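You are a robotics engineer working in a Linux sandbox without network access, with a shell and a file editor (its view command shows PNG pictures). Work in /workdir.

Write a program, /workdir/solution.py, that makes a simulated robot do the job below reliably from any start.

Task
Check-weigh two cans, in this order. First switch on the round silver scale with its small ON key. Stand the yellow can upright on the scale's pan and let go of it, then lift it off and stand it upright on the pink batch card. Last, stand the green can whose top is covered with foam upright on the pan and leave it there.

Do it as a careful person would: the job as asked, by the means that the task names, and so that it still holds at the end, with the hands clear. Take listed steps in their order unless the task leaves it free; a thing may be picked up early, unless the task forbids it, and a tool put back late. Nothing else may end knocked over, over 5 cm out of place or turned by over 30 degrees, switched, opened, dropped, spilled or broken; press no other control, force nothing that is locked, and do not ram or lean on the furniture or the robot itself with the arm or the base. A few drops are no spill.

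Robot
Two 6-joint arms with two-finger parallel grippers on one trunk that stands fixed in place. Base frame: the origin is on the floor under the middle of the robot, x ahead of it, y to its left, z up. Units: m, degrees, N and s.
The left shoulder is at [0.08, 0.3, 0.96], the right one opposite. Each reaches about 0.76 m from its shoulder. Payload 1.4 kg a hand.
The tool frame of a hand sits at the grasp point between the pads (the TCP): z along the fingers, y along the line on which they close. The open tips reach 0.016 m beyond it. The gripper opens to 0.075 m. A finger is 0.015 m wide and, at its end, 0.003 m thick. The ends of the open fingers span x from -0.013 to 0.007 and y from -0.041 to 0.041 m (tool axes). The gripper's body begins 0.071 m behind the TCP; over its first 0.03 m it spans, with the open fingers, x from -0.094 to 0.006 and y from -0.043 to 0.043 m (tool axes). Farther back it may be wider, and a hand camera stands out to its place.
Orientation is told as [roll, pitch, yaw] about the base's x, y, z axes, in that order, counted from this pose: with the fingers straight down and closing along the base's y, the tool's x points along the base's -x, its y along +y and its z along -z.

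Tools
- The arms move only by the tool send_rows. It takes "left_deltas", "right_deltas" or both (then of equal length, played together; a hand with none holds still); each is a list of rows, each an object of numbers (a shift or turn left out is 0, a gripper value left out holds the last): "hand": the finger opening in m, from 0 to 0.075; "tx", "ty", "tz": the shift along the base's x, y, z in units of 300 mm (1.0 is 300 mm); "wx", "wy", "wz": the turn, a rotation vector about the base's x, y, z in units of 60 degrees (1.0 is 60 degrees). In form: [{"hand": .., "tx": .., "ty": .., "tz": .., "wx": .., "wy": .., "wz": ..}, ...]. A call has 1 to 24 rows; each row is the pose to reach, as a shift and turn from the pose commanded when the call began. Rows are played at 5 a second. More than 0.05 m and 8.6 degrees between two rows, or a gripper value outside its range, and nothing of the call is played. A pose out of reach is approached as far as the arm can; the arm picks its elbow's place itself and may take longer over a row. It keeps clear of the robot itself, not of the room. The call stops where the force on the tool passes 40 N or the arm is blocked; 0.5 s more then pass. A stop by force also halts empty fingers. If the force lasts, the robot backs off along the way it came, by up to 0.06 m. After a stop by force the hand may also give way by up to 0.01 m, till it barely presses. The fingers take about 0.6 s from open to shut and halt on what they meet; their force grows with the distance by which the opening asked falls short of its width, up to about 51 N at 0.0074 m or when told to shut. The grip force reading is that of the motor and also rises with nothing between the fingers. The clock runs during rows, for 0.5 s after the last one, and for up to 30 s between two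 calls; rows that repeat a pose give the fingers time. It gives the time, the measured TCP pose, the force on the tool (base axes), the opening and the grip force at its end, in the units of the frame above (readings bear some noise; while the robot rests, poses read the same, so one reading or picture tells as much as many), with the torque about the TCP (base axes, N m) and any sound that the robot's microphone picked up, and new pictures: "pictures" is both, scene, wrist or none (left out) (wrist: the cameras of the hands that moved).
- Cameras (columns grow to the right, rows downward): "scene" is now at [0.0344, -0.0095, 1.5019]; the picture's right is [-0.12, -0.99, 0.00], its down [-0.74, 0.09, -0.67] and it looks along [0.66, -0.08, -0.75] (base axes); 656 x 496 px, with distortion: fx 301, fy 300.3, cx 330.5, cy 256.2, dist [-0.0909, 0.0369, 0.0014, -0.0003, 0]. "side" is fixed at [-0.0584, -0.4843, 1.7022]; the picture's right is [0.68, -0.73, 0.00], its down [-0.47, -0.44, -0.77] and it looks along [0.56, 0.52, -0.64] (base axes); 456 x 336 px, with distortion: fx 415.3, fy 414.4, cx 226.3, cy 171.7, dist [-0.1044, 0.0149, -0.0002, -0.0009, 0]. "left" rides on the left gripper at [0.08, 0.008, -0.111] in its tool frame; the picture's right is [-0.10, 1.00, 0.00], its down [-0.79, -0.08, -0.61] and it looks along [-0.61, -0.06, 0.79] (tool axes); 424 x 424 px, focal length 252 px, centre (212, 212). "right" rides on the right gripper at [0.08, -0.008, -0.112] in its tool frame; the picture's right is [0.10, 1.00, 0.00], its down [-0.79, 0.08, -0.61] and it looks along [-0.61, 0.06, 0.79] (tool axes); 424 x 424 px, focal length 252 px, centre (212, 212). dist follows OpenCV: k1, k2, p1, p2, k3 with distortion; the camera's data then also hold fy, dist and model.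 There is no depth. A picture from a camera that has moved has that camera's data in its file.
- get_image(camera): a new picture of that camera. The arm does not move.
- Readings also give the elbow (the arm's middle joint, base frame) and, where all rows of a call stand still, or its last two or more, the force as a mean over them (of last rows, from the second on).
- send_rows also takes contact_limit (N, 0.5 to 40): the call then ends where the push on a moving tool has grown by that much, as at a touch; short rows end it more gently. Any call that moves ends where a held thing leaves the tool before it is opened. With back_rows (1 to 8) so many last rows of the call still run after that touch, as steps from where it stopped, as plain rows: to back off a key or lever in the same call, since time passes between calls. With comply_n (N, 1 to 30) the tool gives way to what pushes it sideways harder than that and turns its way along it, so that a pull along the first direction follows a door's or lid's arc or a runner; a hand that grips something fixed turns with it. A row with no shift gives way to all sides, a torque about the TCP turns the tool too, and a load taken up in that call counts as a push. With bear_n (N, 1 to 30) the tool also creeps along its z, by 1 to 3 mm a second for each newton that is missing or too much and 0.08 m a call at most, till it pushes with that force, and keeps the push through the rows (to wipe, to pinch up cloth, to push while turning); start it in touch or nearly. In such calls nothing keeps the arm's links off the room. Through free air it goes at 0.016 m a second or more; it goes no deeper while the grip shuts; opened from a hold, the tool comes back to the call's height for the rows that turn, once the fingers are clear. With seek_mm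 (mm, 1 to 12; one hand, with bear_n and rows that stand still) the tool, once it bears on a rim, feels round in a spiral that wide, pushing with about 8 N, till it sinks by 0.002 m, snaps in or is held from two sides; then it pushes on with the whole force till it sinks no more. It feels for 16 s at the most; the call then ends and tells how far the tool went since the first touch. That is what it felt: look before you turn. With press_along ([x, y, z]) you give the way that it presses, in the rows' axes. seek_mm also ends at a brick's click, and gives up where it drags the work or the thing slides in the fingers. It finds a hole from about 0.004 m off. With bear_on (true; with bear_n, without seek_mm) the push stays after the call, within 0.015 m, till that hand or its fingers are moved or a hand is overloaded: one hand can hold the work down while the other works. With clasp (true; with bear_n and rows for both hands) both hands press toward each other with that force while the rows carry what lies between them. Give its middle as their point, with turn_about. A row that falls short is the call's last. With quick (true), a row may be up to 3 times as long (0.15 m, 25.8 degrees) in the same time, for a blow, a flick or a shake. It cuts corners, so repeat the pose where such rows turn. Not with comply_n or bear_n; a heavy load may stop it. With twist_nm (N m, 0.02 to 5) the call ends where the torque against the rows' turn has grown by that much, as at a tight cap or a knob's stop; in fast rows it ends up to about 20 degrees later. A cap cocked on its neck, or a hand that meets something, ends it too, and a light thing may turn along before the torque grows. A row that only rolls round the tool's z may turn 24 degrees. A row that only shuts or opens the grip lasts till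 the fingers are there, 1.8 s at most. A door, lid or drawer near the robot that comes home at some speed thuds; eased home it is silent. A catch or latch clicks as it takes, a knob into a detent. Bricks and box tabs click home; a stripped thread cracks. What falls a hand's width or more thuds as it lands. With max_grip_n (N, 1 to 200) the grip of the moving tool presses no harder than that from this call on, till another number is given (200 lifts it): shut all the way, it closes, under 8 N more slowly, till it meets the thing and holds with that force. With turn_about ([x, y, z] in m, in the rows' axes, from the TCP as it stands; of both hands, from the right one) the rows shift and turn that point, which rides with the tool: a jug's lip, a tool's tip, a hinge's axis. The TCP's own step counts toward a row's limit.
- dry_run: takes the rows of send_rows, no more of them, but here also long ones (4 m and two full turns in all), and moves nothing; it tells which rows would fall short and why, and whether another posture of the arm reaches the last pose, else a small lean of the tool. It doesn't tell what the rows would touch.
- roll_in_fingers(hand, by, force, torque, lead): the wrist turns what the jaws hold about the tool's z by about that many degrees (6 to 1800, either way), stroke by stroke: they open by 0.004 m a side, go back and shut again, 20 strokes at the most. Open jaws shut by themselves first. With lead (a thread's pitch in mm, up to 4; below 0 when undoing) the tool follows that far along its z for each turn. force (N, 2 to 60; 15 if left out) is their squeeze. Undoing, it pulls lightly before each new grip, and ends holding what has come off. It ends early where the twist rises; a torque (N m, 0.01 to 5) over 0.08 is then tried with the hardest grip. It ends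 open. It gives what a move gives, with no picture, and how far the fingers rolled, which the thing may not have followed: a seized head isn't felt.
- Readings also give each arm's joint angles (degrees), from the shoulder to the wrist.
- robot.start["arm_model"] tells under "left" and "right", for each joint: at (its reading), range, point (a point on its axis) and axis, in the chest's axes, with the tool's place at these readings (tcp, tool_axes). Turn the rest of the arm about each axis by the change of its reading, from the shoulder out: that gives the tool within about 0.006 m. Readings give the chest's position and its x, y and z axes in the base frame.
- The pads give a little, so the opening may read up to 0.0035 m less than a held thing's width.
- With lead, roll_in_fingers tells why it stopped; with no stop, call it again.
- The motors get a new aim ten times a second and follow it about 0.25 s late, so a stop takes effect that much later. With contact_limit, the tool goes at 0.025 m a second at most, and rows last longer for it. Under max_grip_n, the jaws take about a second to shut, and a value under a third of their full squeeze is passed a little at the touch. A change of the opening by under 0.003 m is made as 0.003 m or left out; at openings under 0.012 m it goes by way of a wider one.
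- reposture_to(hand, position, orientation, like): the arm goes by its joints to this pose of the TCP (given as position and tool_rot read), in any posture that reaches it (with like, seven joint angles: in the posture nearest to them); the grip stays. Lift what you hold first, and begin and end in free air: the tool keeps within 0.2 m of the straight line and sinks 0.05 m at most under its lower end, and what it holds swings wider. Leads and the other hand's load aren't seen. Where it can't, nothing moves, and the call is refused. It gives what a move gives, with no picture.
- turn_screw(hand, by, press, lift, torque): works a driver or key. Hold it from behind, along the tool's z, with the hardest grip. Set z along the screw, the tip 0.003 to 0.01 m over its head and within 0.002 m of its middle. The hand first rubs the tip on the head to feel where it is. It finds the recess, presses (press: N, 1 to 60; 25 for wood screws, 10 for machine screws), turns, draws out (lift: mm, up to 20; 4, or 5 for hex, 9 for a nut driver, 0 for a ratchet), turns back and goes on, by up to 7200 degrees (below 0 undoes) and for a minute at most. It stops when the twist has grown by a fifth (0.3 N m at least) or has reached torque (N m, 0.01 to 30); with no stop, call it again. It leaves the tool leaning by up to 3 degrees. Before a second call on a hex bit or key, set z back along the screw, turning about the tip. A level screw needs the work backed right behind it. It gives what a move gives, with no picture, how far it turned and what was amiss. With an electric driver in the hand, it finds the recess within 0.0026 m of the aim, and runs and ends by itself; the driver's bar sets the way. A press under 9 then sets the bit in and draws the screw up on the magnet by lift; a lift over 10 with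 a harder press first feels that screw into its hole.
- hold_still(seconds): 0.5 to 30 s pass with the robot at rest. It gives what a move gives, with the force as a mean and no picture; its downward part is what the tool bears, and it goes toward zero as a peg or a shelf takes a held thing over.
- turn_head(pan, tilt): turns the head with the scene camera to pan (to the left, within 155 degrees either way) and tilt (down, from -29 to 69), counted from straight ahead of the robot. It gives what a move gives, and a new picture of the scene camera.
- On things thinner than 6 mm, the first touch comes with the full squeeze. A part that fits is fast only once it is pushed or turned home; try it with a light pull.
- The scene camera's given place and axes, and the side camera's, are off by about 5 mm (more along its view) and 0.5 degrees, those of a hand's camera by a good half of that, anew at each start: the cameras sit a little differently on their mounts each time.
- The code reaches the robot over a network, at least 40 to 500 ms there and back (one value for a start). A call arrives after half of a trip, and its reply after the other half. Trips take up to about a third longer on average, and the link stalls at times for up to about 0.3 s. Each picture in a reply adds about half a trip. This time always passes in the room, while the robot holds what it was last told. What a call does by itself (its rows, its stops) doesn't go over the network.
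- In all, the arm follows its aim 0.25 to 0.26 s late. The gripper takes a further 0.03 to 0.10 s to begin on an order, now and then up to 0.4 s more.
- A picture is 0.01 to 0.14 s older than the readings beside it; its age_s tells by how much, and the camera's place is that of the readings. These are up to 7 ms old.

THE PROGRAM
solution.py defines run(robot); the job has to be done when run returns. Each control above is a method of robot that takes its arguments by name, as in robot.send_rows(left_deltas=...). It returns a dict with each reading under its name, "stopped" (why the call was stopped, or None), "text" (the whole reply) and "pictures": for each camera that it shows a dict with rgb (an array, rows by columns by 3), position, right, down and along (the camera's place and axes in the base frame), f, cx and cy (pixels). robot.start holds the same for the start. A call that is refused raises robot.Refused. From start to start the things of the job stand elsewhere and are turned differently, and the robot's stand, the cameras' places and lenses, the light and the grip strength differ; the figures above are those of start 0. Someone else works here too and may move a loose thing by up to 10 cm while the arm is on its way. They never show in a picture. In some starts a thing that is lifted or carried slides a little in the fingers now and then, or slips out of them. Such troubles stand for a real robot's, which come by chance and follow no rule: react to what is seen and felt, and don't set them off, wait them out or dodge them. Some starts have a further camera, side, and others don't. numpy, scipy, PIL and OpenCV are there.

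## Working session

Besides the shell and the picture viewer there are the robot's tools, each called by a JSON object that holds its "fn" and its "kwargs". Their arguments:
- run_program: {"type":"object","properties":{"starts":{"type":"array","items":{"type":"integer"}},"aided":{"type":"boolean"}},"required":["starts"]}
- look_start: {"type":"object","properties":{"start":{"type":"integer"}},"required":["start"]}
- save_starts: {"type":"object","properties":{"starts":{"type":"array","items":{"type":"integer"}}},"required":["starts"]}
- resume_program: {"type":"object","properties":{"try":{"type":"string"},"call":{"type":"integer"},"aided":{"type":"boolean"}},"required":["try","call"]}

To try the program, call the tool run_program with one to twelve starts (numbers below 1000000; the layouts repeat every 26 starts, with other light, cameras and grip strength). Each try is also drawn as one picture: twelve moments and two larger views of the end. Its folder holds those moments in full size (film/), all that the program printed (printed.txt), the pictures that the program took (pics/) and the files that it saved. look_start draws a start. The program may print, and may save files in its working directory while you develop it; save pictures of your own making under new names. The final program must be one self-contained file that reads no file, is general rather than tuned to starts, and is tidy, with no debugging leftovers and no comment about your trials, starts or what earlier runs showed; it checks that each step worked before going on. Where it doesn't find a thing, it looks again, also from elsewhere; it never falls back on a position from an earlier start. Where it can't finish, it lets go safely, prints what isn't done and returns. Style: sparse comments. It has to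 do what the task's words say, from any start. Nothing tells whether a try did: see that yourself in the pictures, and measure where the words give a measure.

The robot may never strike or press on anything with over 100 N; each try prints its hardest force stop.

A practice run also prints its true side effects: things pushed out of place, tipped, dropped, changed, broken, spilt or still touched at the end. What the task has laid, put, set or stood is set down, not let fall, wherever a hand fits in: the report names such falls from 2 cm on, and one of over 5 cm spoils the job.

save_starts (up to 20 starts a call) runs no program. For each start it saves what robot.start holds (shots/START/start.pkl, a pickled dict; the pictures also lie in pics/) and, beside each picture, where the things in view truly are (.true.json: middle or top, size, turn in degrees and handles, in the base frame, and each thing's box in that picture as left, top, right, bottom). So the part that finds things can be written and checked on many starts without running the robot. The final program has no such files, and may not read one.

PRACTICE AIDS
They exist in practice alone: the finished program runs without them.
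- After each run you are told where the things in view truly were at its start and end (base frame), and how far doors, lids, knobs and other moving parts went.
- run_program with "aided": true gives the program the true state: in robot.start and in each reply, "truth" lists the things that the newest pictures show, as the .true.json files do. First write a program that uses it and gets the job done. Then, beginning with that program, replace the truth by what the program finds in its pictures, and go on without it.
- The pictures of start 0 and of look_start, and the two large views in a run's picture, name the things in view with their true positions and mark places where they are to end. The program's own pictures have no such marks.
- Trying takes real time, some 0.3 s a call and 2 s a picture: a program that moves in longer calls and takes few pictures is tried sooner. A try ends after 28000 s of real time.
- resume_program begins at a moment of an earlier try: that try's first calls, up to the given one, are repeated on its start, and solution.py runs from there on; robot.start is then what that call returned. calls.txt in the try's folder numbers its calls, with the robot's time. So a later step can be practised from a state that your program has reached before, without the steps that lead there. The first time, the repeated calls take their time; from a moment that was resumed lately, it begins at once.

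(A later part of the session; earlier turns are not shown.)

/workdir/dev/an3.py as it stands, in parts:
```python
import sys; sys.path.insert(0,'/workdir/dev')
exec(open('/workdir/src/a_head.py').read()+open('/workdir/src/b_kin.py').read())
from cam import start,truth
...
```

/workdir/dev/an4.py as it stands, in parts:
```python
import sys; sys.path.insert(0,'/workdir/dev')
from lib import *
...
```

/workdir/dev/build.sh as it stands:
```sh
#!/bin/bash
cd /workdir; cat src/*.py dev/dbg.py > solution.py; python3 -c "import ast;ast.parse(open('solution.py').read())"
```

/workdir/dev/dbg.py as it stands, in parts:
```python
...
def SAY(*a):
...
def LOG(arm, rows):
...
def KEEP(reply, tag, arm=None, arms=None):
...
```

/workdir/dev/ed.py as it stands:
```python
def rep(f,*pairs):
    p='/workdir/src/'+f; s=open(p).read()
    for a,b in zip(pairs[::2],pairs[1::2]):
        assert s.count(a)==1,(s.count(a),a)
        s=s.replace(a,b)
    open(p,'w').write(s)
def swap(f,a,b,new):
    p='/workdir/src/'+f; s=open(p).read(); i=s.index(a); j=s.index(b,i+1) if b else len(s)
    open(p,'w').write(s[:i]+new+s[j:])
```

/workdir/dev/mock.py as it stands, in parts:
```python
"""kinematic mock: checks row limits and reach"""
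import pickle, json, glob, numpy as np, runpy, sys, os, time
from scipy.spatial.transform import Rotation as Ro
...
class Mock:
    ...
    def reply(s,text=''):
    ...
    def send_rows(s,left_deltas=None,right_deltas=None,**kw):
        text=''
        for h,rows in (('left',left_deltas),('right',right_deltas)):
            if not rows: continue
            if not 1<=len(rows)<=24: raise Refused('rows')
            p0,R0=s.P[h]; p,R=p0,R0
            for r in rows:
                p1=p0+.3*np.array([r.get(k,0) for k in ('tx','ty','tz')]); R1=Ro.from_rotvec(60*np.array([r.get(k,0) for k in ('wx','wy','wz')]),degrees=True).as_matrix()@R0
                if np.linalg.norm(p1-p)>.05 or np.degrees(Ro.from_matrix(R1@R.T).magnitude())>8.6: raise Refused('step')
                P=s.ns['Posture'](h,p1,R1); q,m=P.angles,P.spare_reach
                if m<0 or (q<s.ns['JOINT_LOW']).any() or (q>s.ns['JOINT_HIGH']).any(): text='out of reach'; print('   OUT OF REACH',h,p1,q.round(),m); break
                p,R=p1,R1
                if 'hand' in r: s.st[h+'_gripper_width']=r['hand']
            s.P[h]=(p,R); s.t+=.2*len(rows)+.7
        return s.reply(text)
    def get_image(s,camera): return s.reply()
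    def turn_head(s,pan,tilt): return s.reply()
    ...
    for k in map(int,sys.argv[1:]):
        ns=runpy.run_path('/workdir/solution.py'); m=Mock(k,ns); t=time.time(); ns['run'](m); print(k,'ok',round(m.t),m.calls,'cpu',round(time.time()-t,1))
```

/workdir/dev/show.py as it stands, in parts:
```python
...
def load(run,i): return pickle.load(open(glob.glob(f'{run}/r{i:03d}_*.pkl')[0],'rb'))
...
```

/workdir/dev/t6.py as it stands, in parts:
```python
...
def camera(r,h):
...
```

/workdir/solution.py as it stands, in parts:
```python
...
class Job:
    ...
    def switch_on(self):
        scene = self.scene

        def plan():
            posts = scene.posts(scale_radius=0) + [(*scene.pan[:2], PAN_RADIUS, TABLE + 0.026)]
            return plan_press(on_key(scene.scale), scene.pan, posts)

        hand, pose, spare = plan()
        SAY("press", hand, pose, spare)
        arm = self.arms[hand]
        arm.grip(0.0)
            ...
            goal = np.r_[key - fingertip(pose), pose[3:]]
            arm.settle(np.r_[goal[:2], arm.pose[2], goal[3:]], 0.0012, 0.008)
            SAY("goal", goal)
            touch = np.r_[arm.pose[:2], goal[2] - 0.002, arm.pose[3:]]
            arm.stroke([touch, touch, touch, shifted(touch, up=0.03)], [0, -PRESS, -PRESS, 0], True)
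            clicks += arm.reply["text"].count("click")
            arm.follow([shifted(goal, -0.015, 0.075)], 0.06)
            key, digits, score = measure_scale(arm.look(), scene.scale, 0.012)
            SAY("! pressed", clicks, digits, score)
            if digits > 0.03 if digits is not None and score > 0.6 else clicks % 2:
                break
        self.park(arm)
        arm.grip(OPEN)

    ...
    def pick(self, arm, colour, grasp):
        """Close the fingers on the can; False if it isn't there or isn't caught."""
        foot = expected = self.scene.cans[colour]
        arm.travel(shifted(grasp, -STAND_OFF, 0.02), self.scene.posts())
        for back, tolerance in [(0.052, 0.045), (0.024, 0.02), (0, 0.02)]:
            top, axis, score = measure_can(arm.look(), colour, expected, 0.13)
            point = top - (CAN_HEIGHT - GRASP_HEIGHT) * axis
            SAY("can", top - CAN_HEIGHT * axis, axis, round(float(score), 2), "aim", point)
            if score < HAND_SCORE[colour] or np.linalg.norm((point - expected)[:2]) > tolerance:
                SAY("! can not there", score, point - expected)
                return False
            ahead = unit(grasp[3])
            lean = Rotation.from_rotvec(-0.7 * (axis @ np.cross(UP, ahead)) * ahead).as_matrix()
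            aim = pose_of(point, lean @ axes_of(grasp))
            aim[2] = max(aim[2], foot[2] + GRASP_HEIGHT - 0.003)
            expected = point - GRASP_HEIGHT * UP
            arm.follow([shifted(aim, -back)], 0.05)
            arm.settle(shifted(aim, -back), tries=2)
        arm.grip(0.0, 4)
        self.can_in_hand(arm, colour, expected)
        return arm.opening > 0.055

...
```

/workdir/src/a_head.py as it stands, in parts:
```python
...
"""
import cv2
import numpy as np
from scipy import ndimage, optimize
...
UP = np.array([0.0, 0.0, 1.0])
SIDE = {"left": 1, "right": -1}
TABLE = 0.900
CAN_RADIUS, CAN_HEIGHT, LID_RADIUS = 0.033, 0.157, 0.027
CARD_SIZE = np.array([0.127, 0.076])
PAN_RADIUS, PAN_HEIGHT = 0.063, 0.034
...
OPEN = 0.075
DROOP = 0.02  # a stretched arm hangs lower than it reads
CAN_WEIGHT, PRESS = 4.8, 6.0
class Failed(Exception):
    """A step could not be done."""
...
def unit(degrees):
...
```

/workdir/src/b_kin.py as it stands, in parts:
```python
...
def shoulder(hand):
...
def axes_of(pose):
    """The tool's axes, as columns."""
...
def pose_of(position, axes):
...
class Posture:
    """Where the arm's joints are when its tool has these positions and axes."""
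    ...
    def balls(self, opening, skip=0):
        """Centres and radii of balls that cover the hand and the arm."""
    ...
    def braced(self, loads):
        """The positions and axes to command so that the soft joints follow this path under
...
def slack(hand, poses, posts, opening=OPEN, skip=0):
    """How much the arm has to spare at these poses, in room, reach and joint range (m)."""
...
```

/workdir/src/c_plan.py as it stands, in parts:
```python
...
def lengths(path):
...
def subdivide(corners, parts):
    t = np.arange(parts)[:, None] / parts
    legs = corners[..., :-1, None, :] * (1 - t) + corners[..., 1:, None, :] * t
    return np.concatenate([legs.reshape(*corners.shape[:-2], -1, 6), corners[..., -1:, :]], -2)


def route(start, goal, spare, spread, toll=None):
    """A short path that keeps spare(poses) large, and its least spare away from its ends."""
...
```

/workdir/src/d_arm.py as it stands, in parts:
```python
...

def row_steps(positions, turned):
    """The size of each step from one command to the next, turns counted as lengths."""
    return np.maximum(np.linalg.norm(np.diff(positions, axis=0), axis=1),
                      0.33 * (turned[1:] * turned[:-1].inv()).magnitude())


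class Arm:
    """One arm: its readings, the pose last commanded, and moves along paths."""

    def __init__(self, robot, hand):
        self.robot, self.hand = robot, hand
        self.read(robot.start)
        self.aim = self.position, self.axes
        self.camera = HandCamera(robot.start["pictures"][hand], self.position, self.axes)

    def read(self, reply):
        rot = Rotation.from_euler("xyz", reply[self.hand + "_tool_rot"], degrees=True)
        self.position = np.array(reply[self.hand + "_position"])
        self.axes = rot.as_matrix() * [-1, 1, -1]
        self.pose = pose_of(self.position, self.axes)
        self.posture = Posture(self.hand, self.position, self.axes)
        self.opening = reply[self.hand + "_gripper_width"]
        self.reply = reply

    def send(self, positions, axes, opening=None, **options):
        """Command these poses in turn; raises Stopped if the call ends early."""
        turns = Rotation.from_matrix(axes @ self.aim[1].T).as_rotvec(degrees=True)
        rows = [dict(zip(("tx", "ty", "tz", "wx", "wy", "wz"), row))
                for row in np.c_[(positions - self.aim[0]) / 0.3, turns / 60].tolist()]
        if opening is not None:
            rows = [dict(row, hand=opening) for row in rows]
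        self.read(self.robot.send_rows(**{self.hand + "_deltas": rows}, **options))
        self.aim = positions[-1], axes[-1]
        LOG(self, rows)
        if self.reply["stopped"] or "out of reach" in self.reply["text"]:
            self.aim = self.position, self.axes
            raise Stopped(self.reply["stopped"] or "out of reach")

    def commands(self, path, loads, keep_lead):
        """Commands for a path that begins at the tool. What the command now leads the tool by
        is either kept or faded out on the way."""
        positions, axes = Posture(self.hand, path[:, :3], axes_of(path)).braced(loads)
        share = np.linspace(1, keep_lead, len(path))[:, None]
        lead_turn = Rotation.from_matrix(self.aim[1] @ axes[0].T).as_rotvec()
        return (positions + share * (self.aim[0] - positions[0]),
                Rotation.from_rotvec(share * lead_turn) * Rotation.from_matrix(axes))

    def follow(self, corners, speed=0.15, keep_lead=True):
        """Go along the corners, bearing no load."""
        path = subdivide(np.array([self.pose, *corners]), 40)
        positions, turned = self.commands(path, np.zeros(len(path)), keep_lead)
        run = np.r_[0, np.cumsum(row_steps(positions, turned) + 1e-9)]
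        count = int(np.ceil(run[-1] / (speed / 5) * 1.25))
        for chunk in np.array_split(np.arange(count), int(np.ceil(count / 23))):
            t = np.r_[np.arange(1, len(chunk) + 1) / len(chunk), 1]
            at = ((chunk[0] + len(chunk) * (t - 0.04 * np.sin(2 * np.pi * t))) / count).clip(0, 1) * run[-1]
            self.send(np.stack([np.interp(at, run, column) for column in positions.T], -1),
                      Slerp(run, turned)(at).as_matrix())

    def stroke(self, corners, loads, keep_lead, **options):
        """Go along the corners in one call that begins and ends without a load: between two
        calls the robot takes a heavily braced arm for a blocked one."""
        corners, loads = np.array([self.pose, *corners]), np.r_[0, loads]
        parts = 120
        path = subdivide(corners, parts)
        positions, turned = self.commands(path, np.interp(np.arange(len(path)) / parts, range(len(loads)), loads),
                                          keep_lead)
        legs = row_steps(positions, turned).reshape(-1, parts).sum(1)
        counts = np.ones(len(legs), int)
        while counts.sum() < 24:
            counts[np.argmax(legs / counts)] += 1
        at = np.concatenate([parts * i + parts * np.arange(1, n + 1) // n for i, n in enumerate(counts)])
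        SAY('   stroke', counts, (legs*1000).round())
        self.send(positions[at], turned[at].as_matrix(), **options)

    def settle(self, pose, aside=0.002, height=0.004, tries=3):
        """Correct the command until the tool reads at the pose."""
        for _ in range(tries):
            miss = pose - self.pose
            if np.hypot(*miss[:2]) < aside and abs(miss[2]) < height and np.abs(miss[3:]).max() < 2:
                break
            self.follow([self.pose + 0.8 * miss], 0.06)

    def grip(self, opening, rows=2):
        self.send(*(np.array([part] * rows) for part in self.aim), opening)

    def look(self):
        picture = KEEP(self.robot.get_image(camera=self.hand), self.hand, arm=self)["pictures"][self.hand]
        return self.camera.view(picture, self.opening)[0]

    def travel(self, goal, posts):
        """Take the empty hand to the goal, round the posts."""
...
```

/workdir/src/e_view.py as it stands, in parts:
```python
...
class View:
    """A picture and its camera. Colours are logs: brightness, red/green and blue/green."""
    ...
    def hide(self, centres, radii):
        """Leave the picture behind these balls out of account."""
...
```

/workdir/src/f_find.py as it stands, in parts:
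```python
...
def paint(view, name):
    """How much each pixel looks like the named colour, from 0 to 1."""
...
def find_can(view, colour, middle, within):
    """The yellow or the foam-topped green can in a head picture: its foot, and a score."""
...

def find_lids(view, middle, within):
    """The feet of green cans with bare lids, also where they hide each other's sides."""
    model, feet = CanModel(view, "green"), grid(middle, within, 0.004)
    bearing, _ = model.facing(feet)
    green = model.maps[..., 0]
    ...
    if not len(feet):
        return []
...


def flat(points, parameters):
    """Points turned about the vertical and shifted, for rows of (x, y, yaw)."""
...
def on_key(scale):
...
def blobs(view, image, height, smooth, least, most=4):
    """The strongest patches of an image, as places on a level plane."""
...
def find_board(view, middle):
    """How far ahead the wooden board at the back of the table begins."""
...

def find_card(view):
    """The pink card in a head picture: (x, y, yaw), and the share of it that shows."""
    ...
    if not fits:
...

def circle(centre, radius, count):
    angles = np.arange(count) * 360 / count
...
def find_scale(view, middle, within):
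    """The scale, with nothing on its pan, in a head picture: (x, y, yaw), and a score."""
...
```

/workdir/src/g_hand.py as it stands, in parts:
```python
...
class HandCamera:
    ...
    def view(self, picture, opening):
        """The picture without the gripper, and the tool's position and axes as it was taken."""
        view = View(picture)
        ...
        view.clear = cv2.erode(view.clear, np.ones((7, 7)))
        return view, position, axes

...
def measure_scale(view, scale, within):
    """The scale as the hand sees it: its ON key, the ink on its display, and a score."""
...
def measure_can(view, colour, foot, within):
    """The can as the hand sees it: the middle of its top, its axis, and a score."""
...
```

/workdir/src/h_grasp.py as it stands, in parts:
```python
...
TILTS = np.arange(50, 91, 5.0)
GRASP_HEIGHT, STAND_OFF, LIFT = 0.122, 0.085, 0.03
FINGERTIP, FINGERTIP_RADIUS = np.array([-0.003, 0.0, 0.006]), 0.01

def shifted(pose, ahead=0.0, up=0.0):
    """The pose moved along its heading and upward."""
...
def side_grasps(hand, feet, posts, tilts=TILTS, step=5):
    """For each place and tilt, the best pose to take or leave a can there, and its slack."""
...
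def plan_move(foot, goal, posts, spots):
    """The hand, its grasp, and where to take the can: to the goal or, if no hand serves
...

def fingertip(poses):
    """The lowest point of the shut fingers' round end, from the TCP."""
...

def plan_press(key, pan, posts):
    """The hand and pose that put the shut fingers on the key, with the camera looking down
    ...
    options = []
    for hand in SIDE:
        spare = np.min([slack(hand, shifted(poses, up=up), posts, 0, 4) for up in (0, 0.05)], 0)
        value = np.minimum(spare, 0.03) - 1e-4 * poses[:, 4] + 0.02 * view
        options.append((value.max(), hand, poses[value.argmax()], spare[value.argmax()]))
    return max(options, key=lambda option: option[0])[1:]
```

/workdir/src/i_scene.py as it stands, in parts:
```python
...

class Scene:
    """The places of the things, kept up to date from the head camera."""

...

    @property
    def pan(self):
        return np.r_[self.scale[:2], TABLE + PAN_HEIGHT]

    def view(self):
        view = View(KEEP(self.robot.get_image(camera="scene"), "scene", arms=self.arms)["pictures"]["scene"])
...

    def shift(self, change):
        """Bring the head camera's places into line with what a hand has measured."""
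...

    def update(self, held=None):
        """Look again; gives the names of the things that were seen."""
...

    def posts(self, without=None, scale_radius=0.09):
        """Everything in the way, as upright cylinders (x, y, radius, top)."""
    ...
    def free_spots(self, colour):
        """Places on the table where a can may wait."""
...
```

View /workdir/pics/v5.png

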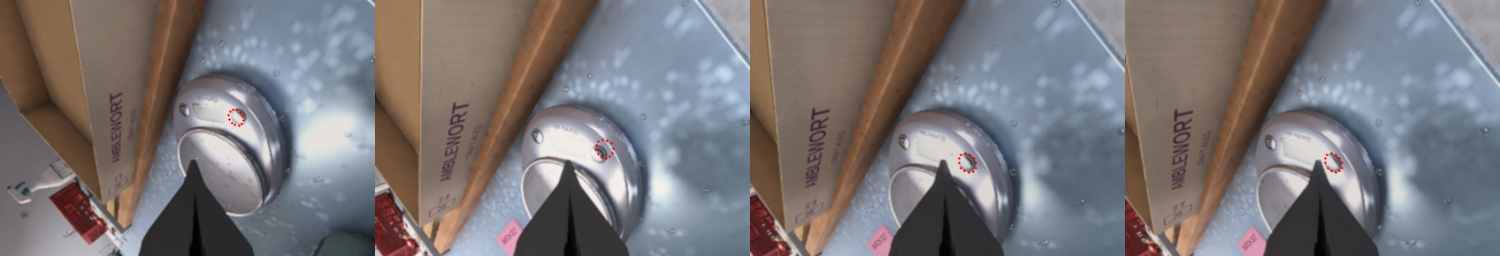

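```bash
cd /workdir/dev
cat > /tmp/edit.py <<'EOF'
import sys; sys.path.insert(0,'/workdir/dev')
from ed import *
swap('d_arm.py','    def commands(','    def settle(','''    def commands(self, path, loads, keep_lead):
        """How long the commanded way is up to each pose of a path that begins at the tool, and the
        commands at any such lengths. What the command now leads the tool by is kept or faded out."""
        positions, axes = Posture(self.hand, path[:, :3], axes_of(path)).braced(loads)
        share = np.linspace(1, keep_lead, len(path))[:, None]
        positions = positions + share * (self.aim[0] - positions[0])
        lead_turn = Rotation.from_matrix(self.aim[1] @ axes[0].T).as_rotvec()
        turned = Rotation.from_rotvec(share * lead_turn) * Rotation.from_matrix(axes)
        steps = np.maximum(np.linalg.norm(np.diff(positions, axis=0), axis=1),
                           0.34 * (turned[1:] * turned[:-1].inv()).magnitude())
        run = np.r_[0, np.cumsum(steps + 1e-9)]

        def rows(at):
            at = at.clip(0, run[-1])
            return (np.stack([np.interp(at, run, column) for column in positions.T], -1),
                    Slerp(run, turned)(at).as_matrix())

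        return run, rows

    def follow(self, corners, speed=0.15, keep_lead=True):
        """Go along the corners, bearing no load."""
        path = subdivide(np.array([self.pose, *corners]), 40)
        run, rows = self.commands(path, np.zeros(len(path)), keep_lead)
        count = int(np.ceil(run[-1] / (speed / 5) * 1.25))
        for chunk in np.array_split(np.arange(count), int(np.ceil(count / 23))):
            t = np.r_[np.arange(1, len(chunk) + 1) / len(chunk), 1]
            eased = t - 0.04 * np.sin(2 * np.pi * t)
            self.send(*rows((chunk[0] + len(chunk) * eased) / count * run[-1]))

    def stroke(self, corners, loads, keep_lead, **options):
        """Go along the corners, braced for their loads, in one call that begins and ends
        without a load: at the end of a call, a braced arm would be taken for a blocked one."""
        path = subdivide(np.array([self.pose, *corners]), 40)
        run, rows = self.commands(path, subdivide(np.r_[0, loads][:, None], 40)[:, 0], keep_lead)
        ends, counts = run[::40], np.ones(len(corners), int)
        while counts.sum() < 24:
            counts[np.argmax(np.diff(ends) / counts)] += 1
        SAY('   stroke', counts, (np.diff(ends)*1000).round())
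        self.send(*rows(np.interp(np.arange(1, 25), np.r_[0, np.cumsum(counts)], ends)), **options)

    def relax(self):
        """Bring the command to the tool, so that it presses on nothing."""
        self.follow([self.pose], 0.04, keep_lead=False)

''')
swap('d_arm.py','def row_steps','class Arm','')
rep('d_arm.py','''    def grip(self, opening, rows=2):
        self.send(''','''    def grip(self, opening, rows=3):
        self.shut = opening == 0
        self.send(''','''        self.aim = self.position, self.axes
        self.camera''','''        self.aim, self.shut = (self.position, self.axes), False
        self.camera''','''    def read(self, reply):''','''    @property
    def holding(self):
        return self.shut and self.opening > 0.05

    def read(self, reply):''','return self.camera.view(picture, self.opening)[0]','return self.camera.view(picture, self.opening)')
rep('g_hand.py','"""The picture without the gripper, and the tool\'s position and axes as it was taken."""','"""The picture with the gripper masked out."""','return view, position, axes','return view')
rep('c_plan.py','legs.reshape(*corners.shape[:-2], -1, 6)','legs.reshape(*corners.shape[:-2], -1, corners.shape[-1])')
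rep('h_grasp.py','0.122, 0.085, 0.03','0.122, 0.085, 0.04','''def fingertip(''','''def plan_setting_down(hand, held, foot, goal, posts):
    """Where the hand that took a can at foot has to go so that it stands at goal."""
    if np.linalg.norm(goal - foot) < 0.04:
        leave = held + np.r_[goal - foot, 0, 0, 0]
    else:
        heading = side_grasps(hand, goal, posts, [held[4]])[0][0, 0, 3]
        leave = np.r_[goal[:2], held[2] + goal[2] - foot[2], heading, held[4:]]
        leave = shifted(leave, (held[:3] - foot) @ unit(held[3]))
    outward = (leave[:3] - shoulder(hand))[:2]
    leave[:2] -= UNLOADING_CREEP * outward / np.linalg.norm(outward)
    return leave


def plan_carry(hand, start, leave, height, posts):
    """A low path for a can whose foot hangs this far under the TCP."""
    posts = np.array(posts)

    def spare(poses):
        bottom = poses[..., 2:3] - height
        aside = np.hypot(poses[..., :1] - posts[:, 0], poses[..., 1:2] - posts[:, 1]) - posts[:, 2]
        room = np.maximum(aside - CAN_RADIUS, 1.6 * (bottom - posts[:, 3] - 0.018)).min(-1)
        return np.min([room, 1.6 * (bottom[..., 0] - TABLE - 0.01), slack(hand, poses, posts, 0.066)], 0)

    return route(shifted(start, up=LIFT), shifted(leave, up=LIFT), spare,
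                 np.array([0.05, 0.05, 0.025, 15, 0, 0]),
                 lambda poses: (poses[..., 2] - height - TABLE - LIFT).clip(0) / 0.05)


def fingertip(''','FINGERTIP, FINGERTIP_RADIUS','UNLOADING_CREEP = 0.003\nFINGERTIP, FINGERTIP_RADIUS')
swap('f_find.py','def find_card','def circle','''def find_card(view, known=None):
    """The pink card in a head picture: (x, y, yaw), and the share of it that shows.
    A partly hidden card keeps its known place as long as the picture agrees with that."""
    pink = paint(view, "pink")
    evidence = (pink - 0.3) * np.maximum(view.clear, pink)
    x, y = np.meshgrid(np.linspace(-0.48, 0.48, 25), np.linspace(-0.467, 0.467, 15))
    sheet = np.c_[np.c_[x.ravel(), y.ravel()] * CARD_SIZE, np.full(x.size, TABLE + 0.002)]

    def rate(places):
        return view.at(evidence, flat(sheet, places)).mean(1)

    fits = [search(rate, np.r_[xy, 0], np.array([0.055, 0.055, 90]), 800, 30, 20)
            for xy in blobs(view, pink, TABLE, 0.015, 0.12, 3)]
    if not fits:
        return None, 0.0
    card, score = max(fits, key=lambda fit: fit[1])
    if known is not None and score < 0.62 and rate(known[None])[0] > score - 0.06:
        card = known
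    return card, view.at(pink, flat(sheet, card[None])).mean()


''')
swap('i_scene.py','\nclass Scene','    def shift(','''
GLANCES = [(0, 48), (-22, 48), (22, 48), (-10, 38), (-10, 58), (-45, 48), (45, 48)]
WORK_AREA = np.array([0.6, 0, TABLE]), np.array([0.35, 0.9])
NAMES = {"yellow": "the yellow can", "green": "the foamy green can", "pan": "the scale", "card": "the batch card"}


class Scene:
    """The places of the things, kept up to date from the head camera."""

    def __init__(self, robot, arms):
        self.robot, self.arms = robot, arms
        self.offset, self.bearing = np.zeros(3), 0.0
        self.cans, self.row = {}, []
        self.card = self.scale = self.board = None

    @property
    def pan(self):
        return np.r_[self.scale[:2], TABLE + PAN_HEIGHT]

    def place(self, where):
        return self.pan if where == "pan" else np.r_[self.card[:2], TABLE + 0.002]

    def miss(self, colour, where):
        """How far the can is off the middle of the pan or card; at 1 it is at the edge."""
        offset = self.cans[colour] - self.place(where)
        if where == "pan":
            return np.linalg.norm(offset) / (PAN_RADIUS - CAN_RADIUS)
        return (np.abs(unit(self.card[2] + np.array([0, 90])) @ offset) / (CARD_SIZE / 2 - FOOT_RADIUS)).max()

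    def view(self):
        view = View(KEEP(self.robot.get_image(camera="scene"), "scene", arms=self.arms)["pictures"]["scene"])
        view.position += self.offset
        for arm in self.arms.values():
            centres, radii = arm.posture.balls(arm.opening)
            view.hide(centres, radii + 0.006)
        return view

    def look_for(self, names, see):
        """Look until these things have shown, turning the head elsewhere if they don't."""
        missing = set(names) - see(self.view())
        for pan, tilt in GLANCES:
            if not missing:
                return
            self.robot.turn_head(pan=self.bearing + pan, tilt=tilt)
            missing -= see(self.view())
        if missing:
            raise Failed("could not find " + " or ".join(NAMES[name] for name in sorted(missing)))

    def survey(self):
        """Find the things and what stands round them, and leave the head facing them."""
        self.robot.turn_head(pan=0, tilt=48)
        self.look_for(["yellow", "green", "pan"], self.search)
        middle = np.mean([self.pan, self.pan, *self.cans.values()], 0)
        self.bearing = float(np.degrees(np.arctan2(middle[1], middle[0])))
        self.robot.turn_head(pan=self.bearing, tilt=48)
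        self.search(self.view())

    def search(self, view):
        """Search a whole picture; gives the names of the things that were seen."""
        seen = {colour for colour in ("yellow", "green") if self.see_can(view, colour)}
        lids = [foot for foot in find_lids(view, *WORK_AREA)
                if all(np.linalg.norm(foot - can) > 0.05 for can in self.cans.values())]
        row = [foot for foot in lids if sum(abs(foot[0] - other[0]) < 0.025 for other in lids) > len(lids) / 2]
        self.row = sorted(row, key=lambda foot: -foot[1]) or self.row
        for foot in row:
            mask_can(view, foot)
        near = min([foot[0] - 0.01 for foot in self.row] or [can[0] - 0.1 for can in self.cans.values()] or [0.25])
        scale, score = find_scale(view, np.array([near + 0.25, 0, TABLE]), np.array([0.25, 0.9]))
        SAY("search scale", scale, score, "row", np.array(self.row)[:2, :2].round(3).tolist() if self.row else None)
        if score > 0.6:
            self.scale = scale
            self.board = find_board(view, self.pan)
            seen.add("pan")
        self.see_card(view)
        return seen

    def update(self, view, held=None):
        """Follow the things that may have moved; gives the names of those that were seen."""
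        for foot in self.row + ([self.cans[held]] if held else []):
            mask_can(view, foot)
        seen = {colour for colour in ("yellow", "green") if colour != held and self.see_can(view, colour)}
        if self.see_card(view):
            seen.add("card")
        if any(foot[2] > TABLE + 0.02 for foot in self.cans.values()):
            return seen | {"pan"}
        scale, score = find_scale(view, self.pan - PAN_HEIGHT * UP, 0.13)
        SAY("  scale", scale, score)
        if score > 0.6:
            seen.add("pan")
            if np.linalg.norm((scale - self.scale)[:2]) > 0.012:
                SAY("! scale moved", scale, self.scale)
                self.scale = scale
        return seen

    def see_can(self, view, colour):
        foot, score, least = None, 0.0, 0.42
        if colour in self.cans:
            foot, score = find_can(view, colour, np.r_[self.cans[colour][:2], TABLE], 0.16)
        if colour in self.cans and self.scale is not None:
            on_pan, pan_score = find_can(view, colour, self.pan, 0.045)
            if pan_score > max(least, score - 0.1) and np.linalg.norm(on_pan - self.pan) < 0.055:
                foot, score = on_pan, pan_score
        if score < least:
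            foot, score = find_can(view, colour, *WORK_AREA)
            least = 0.54 if colour == "yellow" else least
        SAY("  see", colour, foot, round(float(score), 2))
        if score >= least:
            self.cans[colour] = foot
        if colour in self.cans:
            mask_can(view, self.cans[colour])
        return score >= least

    def see_card(self, view):
        card, share = find_card(view, self.card)
        SAY("  card", card, share)
        if share > 0.22:
            self.card = card
        return share > 0.22

''')
swap('i_scene.py','    def update(self, held=None)','    def posts','')
rep('f_find.py','def find_lids(','''def mask_can(view, foot):
    view.hide(foot + np.linspace(0.02, 0.14, 8)[:, None] * UP, np.full(8, CAN_RADIUS + 0.001))


def find_lids(''')
rep('a_head.py','CAN_RADIUS, CAN_HEIGHT, LID_RADIUS = 0.033, 0.157, 0.027','CAN_RADIUS, CAN_HEIGHT, LID_RADIUS, FOOT_RADIUS = 0.033, 0.157, 0.027, 0.024')
EOF
python3 /tmp/edit.py; sed -i 's/a\[.opening.\])\[0\]/a["opening"])/' d1.py
cat > ../src/j_job.py <<'EOF'

# ---------------------------------------------------------------- the job

HAND_SCORE = {"yellow": 0.5, "green": 0.4}


def parking(hand):
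    return np.array([0.24, 0.46 * SIDE[hand], 1.15, 35 * SIDE[hand], 50, 0])


class Job:
    def __init__(self, robot):
        self.arms = {hand: Arm(robot, hand) for hand in SIDE}
        self.scene = Scene(robot, self.arms)

    def prepare(self):
        for hand, arm in self.arms.items():
            x, y, park = min(arm.pose[0], 0.27), arm.pose[1], parking(hand)
            arm.follow([[x, y, 1.035, 0, 8, 0], [0.26, (y + park[1]) / 2, 1.1, park[3] / 2, 35, 0], park],
                       keep_lead=False)
            arm.look()  # the open fingers calibrate the hand's camera
        self.scene.survey()

    def retire(self, arm, back_off=True):
        """Take an empty hand up and away from the things, and open it."""
        for _ in range(3):
            try:
                if np.linalg.norm(arm.position - parking(arm.hand)[:3]) > 0.05:
                    if back_off:
                        clear = shifted(arm.pose, -0.016, 0.04)
                        back_off = False
                        arm.follow([clear, shifted(clear, -0.06)], 0.05)
                    arm.travel(parking(arm.hand), self.scene.posts())
                if arm.shut:
                    arm.grip(OPEN)
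                return
            except Stopped:
                continue
        raise Failed(f"the {arm.hand} arm is stuck")

    def switch_on(self):
        """Press the ON key until the display shows digits. The key toggles, with a click."""
        scene, clicks = self.scene, 0
        for _ in range(3):
            arm = self.arms[self.key_press()[0]]
            try:
                keys = self.find_key(arm)
                for _ in range(3 if keys else 0):
                    self.press_key(arm, keys)
                    key, digits, score = measure_scale(arm.look(), scene.scale, 0.012)
                    lit = digits > 0.03 if digits is not None and score > 0.6 else arm.clicks % 2
                    SAY("! pressed", arm.clicks, digits, score)
                    if lit:
                        return self.retire(arm, back_off=False)
                    keys = [key]
            except Stopped:
                pass
            self.retire(arm)
            scene.look_for(["pan"], scene.update)
        raise Failed("the display stayed blank")

    def key_press(self, hands=SIDE):
        scene = self.scene
        posts = scene.posts(scale_radius=0) + [(*scene.pan[:2], PAN_RADIUS, TABLE + 0.026)]
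        return plan_press(on_key(scene.scale), scene.pan, posts, hands)

    def find_key(self, arm):
        """Take the shut hand over the key and see it from there; gives a list of sightings."""
        scene = self.scene
        arm.grip(0.0)
        arm.travel(shifted(self.key_press([arm.hand])[1], -0.015, 0.075), scene.posts())
        key, _, score = measure_scale(arm.look(), scene.scale, 0.03)
        SAY("key", key, key - on_key(scene.scale), score)
        if score < 0.4:
            return []
        scene.shift(key - on_key(scene.scale))
        return [key]

    def press_key(self, arm, keys):
        _, pose = self.key_press([arm.hand])
        SAY("press", arm.hand, pose)
        goal = np.r_[keys[0] - fingertip(pose), pose[3:]]
        for up in (0.045, 0.028):
            arm.follow([shifted(goal, up=up)], 0.05)
            arm.settle(shifted(goal, up=up), height=0.008)
            key, _, score = measure_scale(arm.look(), self.scene.scale, 0.012)
            SAY("key", key, key - on_key(self.scene.scale), score)
            keys = keys + [key]
            goal[:3] = (key if score > 0.8 else np.median(keys, 0)) - fingertip(pose)
        arm.settle(np.r_[goal[:2], arm.pose[2], goal[3:]], 0.0012, 0.008)
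        touch = np.r_[arm.pose[:2], goal[2] - 0.002, arm.pose[3:]]
        arm.stroke([touch, touch, touch, shifted(touch, up=0.03)], [0, -PRESS, -PRESS, 0], True)
        arm.follow([shifted(goal, -0.015, 0.075)], 0.06)

    def pick(self, arm, colour, grasp):
        """Close the fingers on the can; False if it isn't there or isn't caught."""
        expected = self.scene.cans[colour]
        arm.travel(shifted(grasp, -STAND_OFF, DROOP), self.scene.posts())
        for back, tolerance in [(0.052, 0.045), (0.024, 0.02), (0, 0.02)]:
            top, axis, score = measure_can(arm.look(), colour, expected, 0.13)
            point = top - (CAN_HEIGHT - GRASP_HEIGHT) * axis
            SAY("can", top - CAN_HEIGHT * axis, axis, round(float(score), 2), "aim", point)
            if score < HAND_SCORE[colour] or np.linalg.norm((point - expected)[:2]) > tolerance:
                SAY("! can not there", score, point - expected)
                return False
            ahead = unit(grasp[3])
            lean = Rotation.from_rotvec(-0.7 * (axis @ np.cross(UP, ahead)) * ahead).as_matrix()
            aim = pose_of(point, lean @ axes_of(grasp))
            aim[2] = max(aim[2], grasp[2] - 0.003)
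            expected = point - GRASP_HEIGHT * UP
            arm.follow([shifted(aim, -back)], 0.05)
            arm.settle(shifted(aim, -back), tries=2)
        arm.grip(0.0, 4)
        return arm.holding

    def carry(self, arm, colour, goal):
        """Lift the can, set it down at the goal or else back in its place; True at the goal."""
        scene, held = self.scene, arm.pose
        foot, posts = scene.cans[colour], scene.posts(colour)
        there = plan_setting_down(arm.hand, held, foot, goal, posts)
        for leave, place in [(there, goal), (there, goal), (held, foot)]:
            path, least = plan_carry(arm.hand, arm.pose, leave, held[2] - foot[2], posts)
            SAY("carry", path[:, :4].round(3).tolist(), least)
            down = shifted(leave, up=-0.004)
            try:
                # The contact limit also makes the move slow and even.
                arm.stroke([arm.pose, *path, down, down], [CAN_WEIGHT] * (len(path) + 2) + [0], False,
                           contact_limit=40)
                scene.cans[colour] = place
                SAY("HOP", repr(dict(hand=arm.hand, held=held.tolist(), foot=foot.tolist(), leave=leave.tolist(), got=arm.pose.tolist(), goal=goal.tolist())))
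                return leave is there
            except Stopped:
                scene.cans[colour] = np.r_[arm.position[:2], TABLE]
                if not arm.holding:
                    break
        return False

    def let_go(self, arm, colour):
        """Let the surface take the can, open, and centre the fingers so that none touches it."""
        for _ in range(6):
            arm.relax()
            if arm.aim[0][2] - arm.position[2] < 0.004:
                break
        arm.grip(OPEN)
        for _ in range(2):
            top, axis, score = measure_can(arm.look(), colour, arm.position - GRASP_HEIGHT * UP, 0.02)
            offset = top - arm.position
            aside = (offset - (offset @ axis) * axis) @ arm.axes[:, 1]
            SAY("  in hand", (np.array([aside, offset @ axis]) * 1000).round(1), round(float(score), 2))
            if score < HAND_SCORE[colour] or abs(aside) < 0.0025:
                break
            step = np.clip(aside, -0.005, 0.005) * unit(arm.pose[3] + 90)
            arm.follow([arm.pose + np.r_[step, 0, 0, 0]], 0.03)

    def move(self, colour, where):
        """One try at taking a can to the pan or card; True if it was set down there."""
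        scene, arrived = self.scene, False
        hand, grasp, spot, value = plan_move(scene.cans[colour], scene.place(where), scene.posts(colour),
                                             scene.free_spots(colour))
        SAY("== move", colour, where, hand, grasp, spot, value)
        if value < -0.003:
            raise Failed(f"no hand has room to move {NAMES[colour]}")
        arm = self.arms[hand]
        try:
            if self.pick(arm, colour, grasp):
                scene.update(scene.view(), held=colour)
                arrived = self.carry(arm, colour, scene.place(where) if spot is None else spot)
        except Stopped:
            pass
        finally:
            if arm.holding:
                self.let_go(arm, colour)
            self.retire(arm)
        return arrived and spot is None

    def stand(self, colour, where):
        """Stand a can on the pan or card, and see that it stands there."""
        scene, times_set_down, standing = self.scene, 0, False
        scene.look_for([colour, where], scene.update)
        for _ in range(8):
            standing = self.move(colour, where)
            times_set_down += standing
            scene.look_for([colour, where], scene.update)
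            SAY("! miss", round(float(scene.miss(colour, where)), 2), standing)
            if standing and scene.miss(colour, where) < (0.75 if times_set_down == 1 else 1.2):
                return
        raise Failed(f"{NAMES[colour]} would not stand on {NAMES[where]}")

    def check(self):
        """See that both cans still stand where they belong."""
        for colour, where in [("yellow", "card"), ("green", "pan")]:
            self.scene.look_for([colour, where], self.scene.update)
            if self.scene.miss(colour, where) > 1.8:
                self.stand(colour, where)


def run(robot):
    job = Job(robot)
    steps = [("finding the things", job.prepare),
             ("switching the scale on", job.switch_on),
             ("weighing the yellow can", lambda: job.stand("yellow", "pan")),
             ("standing the yellow can on the card", lambda: job.stand("yellow", "card")),
             ("standing the foamy green can on the pan", lambda: job.stand("green", "pan")),
             ("the last check", job.check)]
    for done, (_, step) in enumerate(steps):
        try:
            step()
        except (Failed, Stopped, robot.Refused) as error:
            print(f"Stopped: {error}. Not done:", "; ".join(name for name, _ in steps[done:]))
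            return
    print("Done.")
EOF
cat > /tmp/edit.py <<'EOF'
import sys; sys.path.insert(0,'/workdir/dev')
from ed import *
rep('j_job.py','''        scene, clicks = self.scene, 0
''','''        scene = self.scene
''','''                    lit = digits > 0.03 if digits is not None and score > 0.6 else arm.clicks % 2
                    SAY("! pressed", arm.clicks, digits, score)
''','''                    clicks = sum(each.clicks for each in self.arms.values())
                    lit = digits > 0.03 if digits is not None and score > 0.6 else clicks % 2
                    SAY("! pressed", clicks, digits, score)
''')
rep('d_arm.py','self.aim, self.shut = (self.position, self.axes), False','self.aim, self.shut, self.clicks = (self.position, self.axes), False, 0',
'''        LOG(self, rows)
''','''        self.clicks += self.reply["text"].count("click")
        LOG(self, rows)
''')
rep('h_grasp.py','def plan_press(key, pan, posts):','def plan_press(key, pan, posts, hands):','''    for hand in SIDE:
        spare = np.min([slack(hand, shifted(poses, up=up)''','''    for hand in hands:
        spare = np.min([slack(hand, shifted(poses, up=up)''',', spare[value.argmax()]))','))')
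EOF
python3 /tmp/edit.py; ./build.sh; python3 mock.py 0 2>&1 | tail -3; grep -h 'heard' ../runs/01[067]*/log.txt | grep -o "\['.*" | sort | uniq -c; grep -B1 -A3 -m1 'click' ../runs/017_start7/calls.txt | cut -c1-200
```

```text
Stopped: the display stayed blank. Not done: switching the scale on; weighing the yellow can; standing the yellow can on the card; standing the foamy green can on the pan; the last check
0 ok 74 35 cpu 8.6
     18 ['heard: click']
```

```bash
cd /workdir/dev; cat > /tmp/edit.py <<'EOF'
import sys; sys.path.insert(0,'/workdir/dev')
from ed import *
swap('j_job.py','    def retire(','    def switch_on','''    def retire(self, arm, colour=None):
        """Let go of the can if the hand holds it, take the hand up and away, and open it."""
        def back_off():
            clear = shifted(arm.pose, -0.016, 0.04)
            arm.follow([clear, shifted(clear, -0.06)], 0.05)

        for _ in range(3):
            if arm.holding:
                completes(self.let_go, arm, colour)
            elif np.linalg.norm(arm.position - parking(arm.hand)[:3]) > 0.05:
                completes(back_off)
                completes(arm.travel, parking(arm.hand), self.scene.posts())
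        if arm.holding or np.linalg.norm(arm.position - parking(arm.hand)[:3]) > 0.05:
            arm.grip(OPEN)
            raise Failed(f"the {arm.hand} arm is stuck")
        if arm.shut:
            arm.grip(OPEN)

''')
rep('j_job.py','class Job:','''def completes(move, *arguments):
    try:
        move(*arguments)
    except Stopped:
        return False
    return True


class Job:''','''            if arm.holding:
                self.let_go(arm, colour)
            self.retire(arm)
''','''            self.retire(arm, colour)
''','return self.retire(arm, back_off=False)','return self.retire(arm)')
swap('j_job.py','    def retire(','    def switch_on','''    def retire(self, arm, colour=None, back_off=True):
        """Let go of the can if the hand holds it, take the hand up and away, and open it."""
        if arm.holding:
            with suppress(Stopped):
                self.let_go(arm, colour)
            if arm.holding:
                arm.grip(OPEN)
        for again in range(3):
            if np.linalg.norm(arm.position - parking(arm.hand)[:3]) < 0.05:
                break
            if back_off or again:
                clear = shifted(arm.pose, -0.016, 0.04)
                with suppress(Stopped):
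                    arm.follow([clear, shifted(clear, -0.06)], 0.05)
            with suppress(Stopped):
                arm.travel(parking(arm.hand), self.scene.posts())
        else:
            raise Failed(f"the {arm.hand} arm is stuck")
        if arm.shut:
            arm.grip(OPEN)

''')
swap('j_job.py','def completes(','class Job:','')
rep('j_job.py','return self.retire(arm)','return self.retire(arm, back_off=False)',
'''            try:
                keys = self.find_key''','''            with suppress(Stopped):
                keys = self.find_key''','''            except Stopped:
                pass
            self.retire(arm)
''','''            self.retire(arm)
''')
rep('a_head.py','import cv2\n','from contextlib import suppress\n\nimport cv2\n')
EOF
python3 /tmp/edit.py; python3 - <<'EOF'
s=open('/workdir/dev/mock.py').read()
s=s.replace("s.st[h+'_gripper_width']=r['hand']","s.st[h+'_gripper_width']=r['hand'] if r['hand'] or p1[2]>1.1 else .065")
s=s.replace("m=Mock(k,ns); t=","g=ns['run'].__globals__; g['measure_scale']=lambda v,sc,w:(g['on_key'](sc),.3,.9); g['measure_can']=lambda v,c,f,w:(f+.157*g['UP'],g['UP'],.9); g['Scene'].update=lambda s,v,held=None:{'yellow','green','pan','card'}; m=Mock(k,ns); t=")
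s=s.replace("import pickle,","import warnings; warnings.simplefilter('ignore')\nimport pickle,")
open('/workdir/dev/mock.py','w').write(s)
EOF
./build.sh; python3 mock.py 0 5 2>&1 | tail -5
```

```text
Done.
0 ok 124 76 cpu 9.8
Done.
5 ok 187 109 cpu 11.5
```

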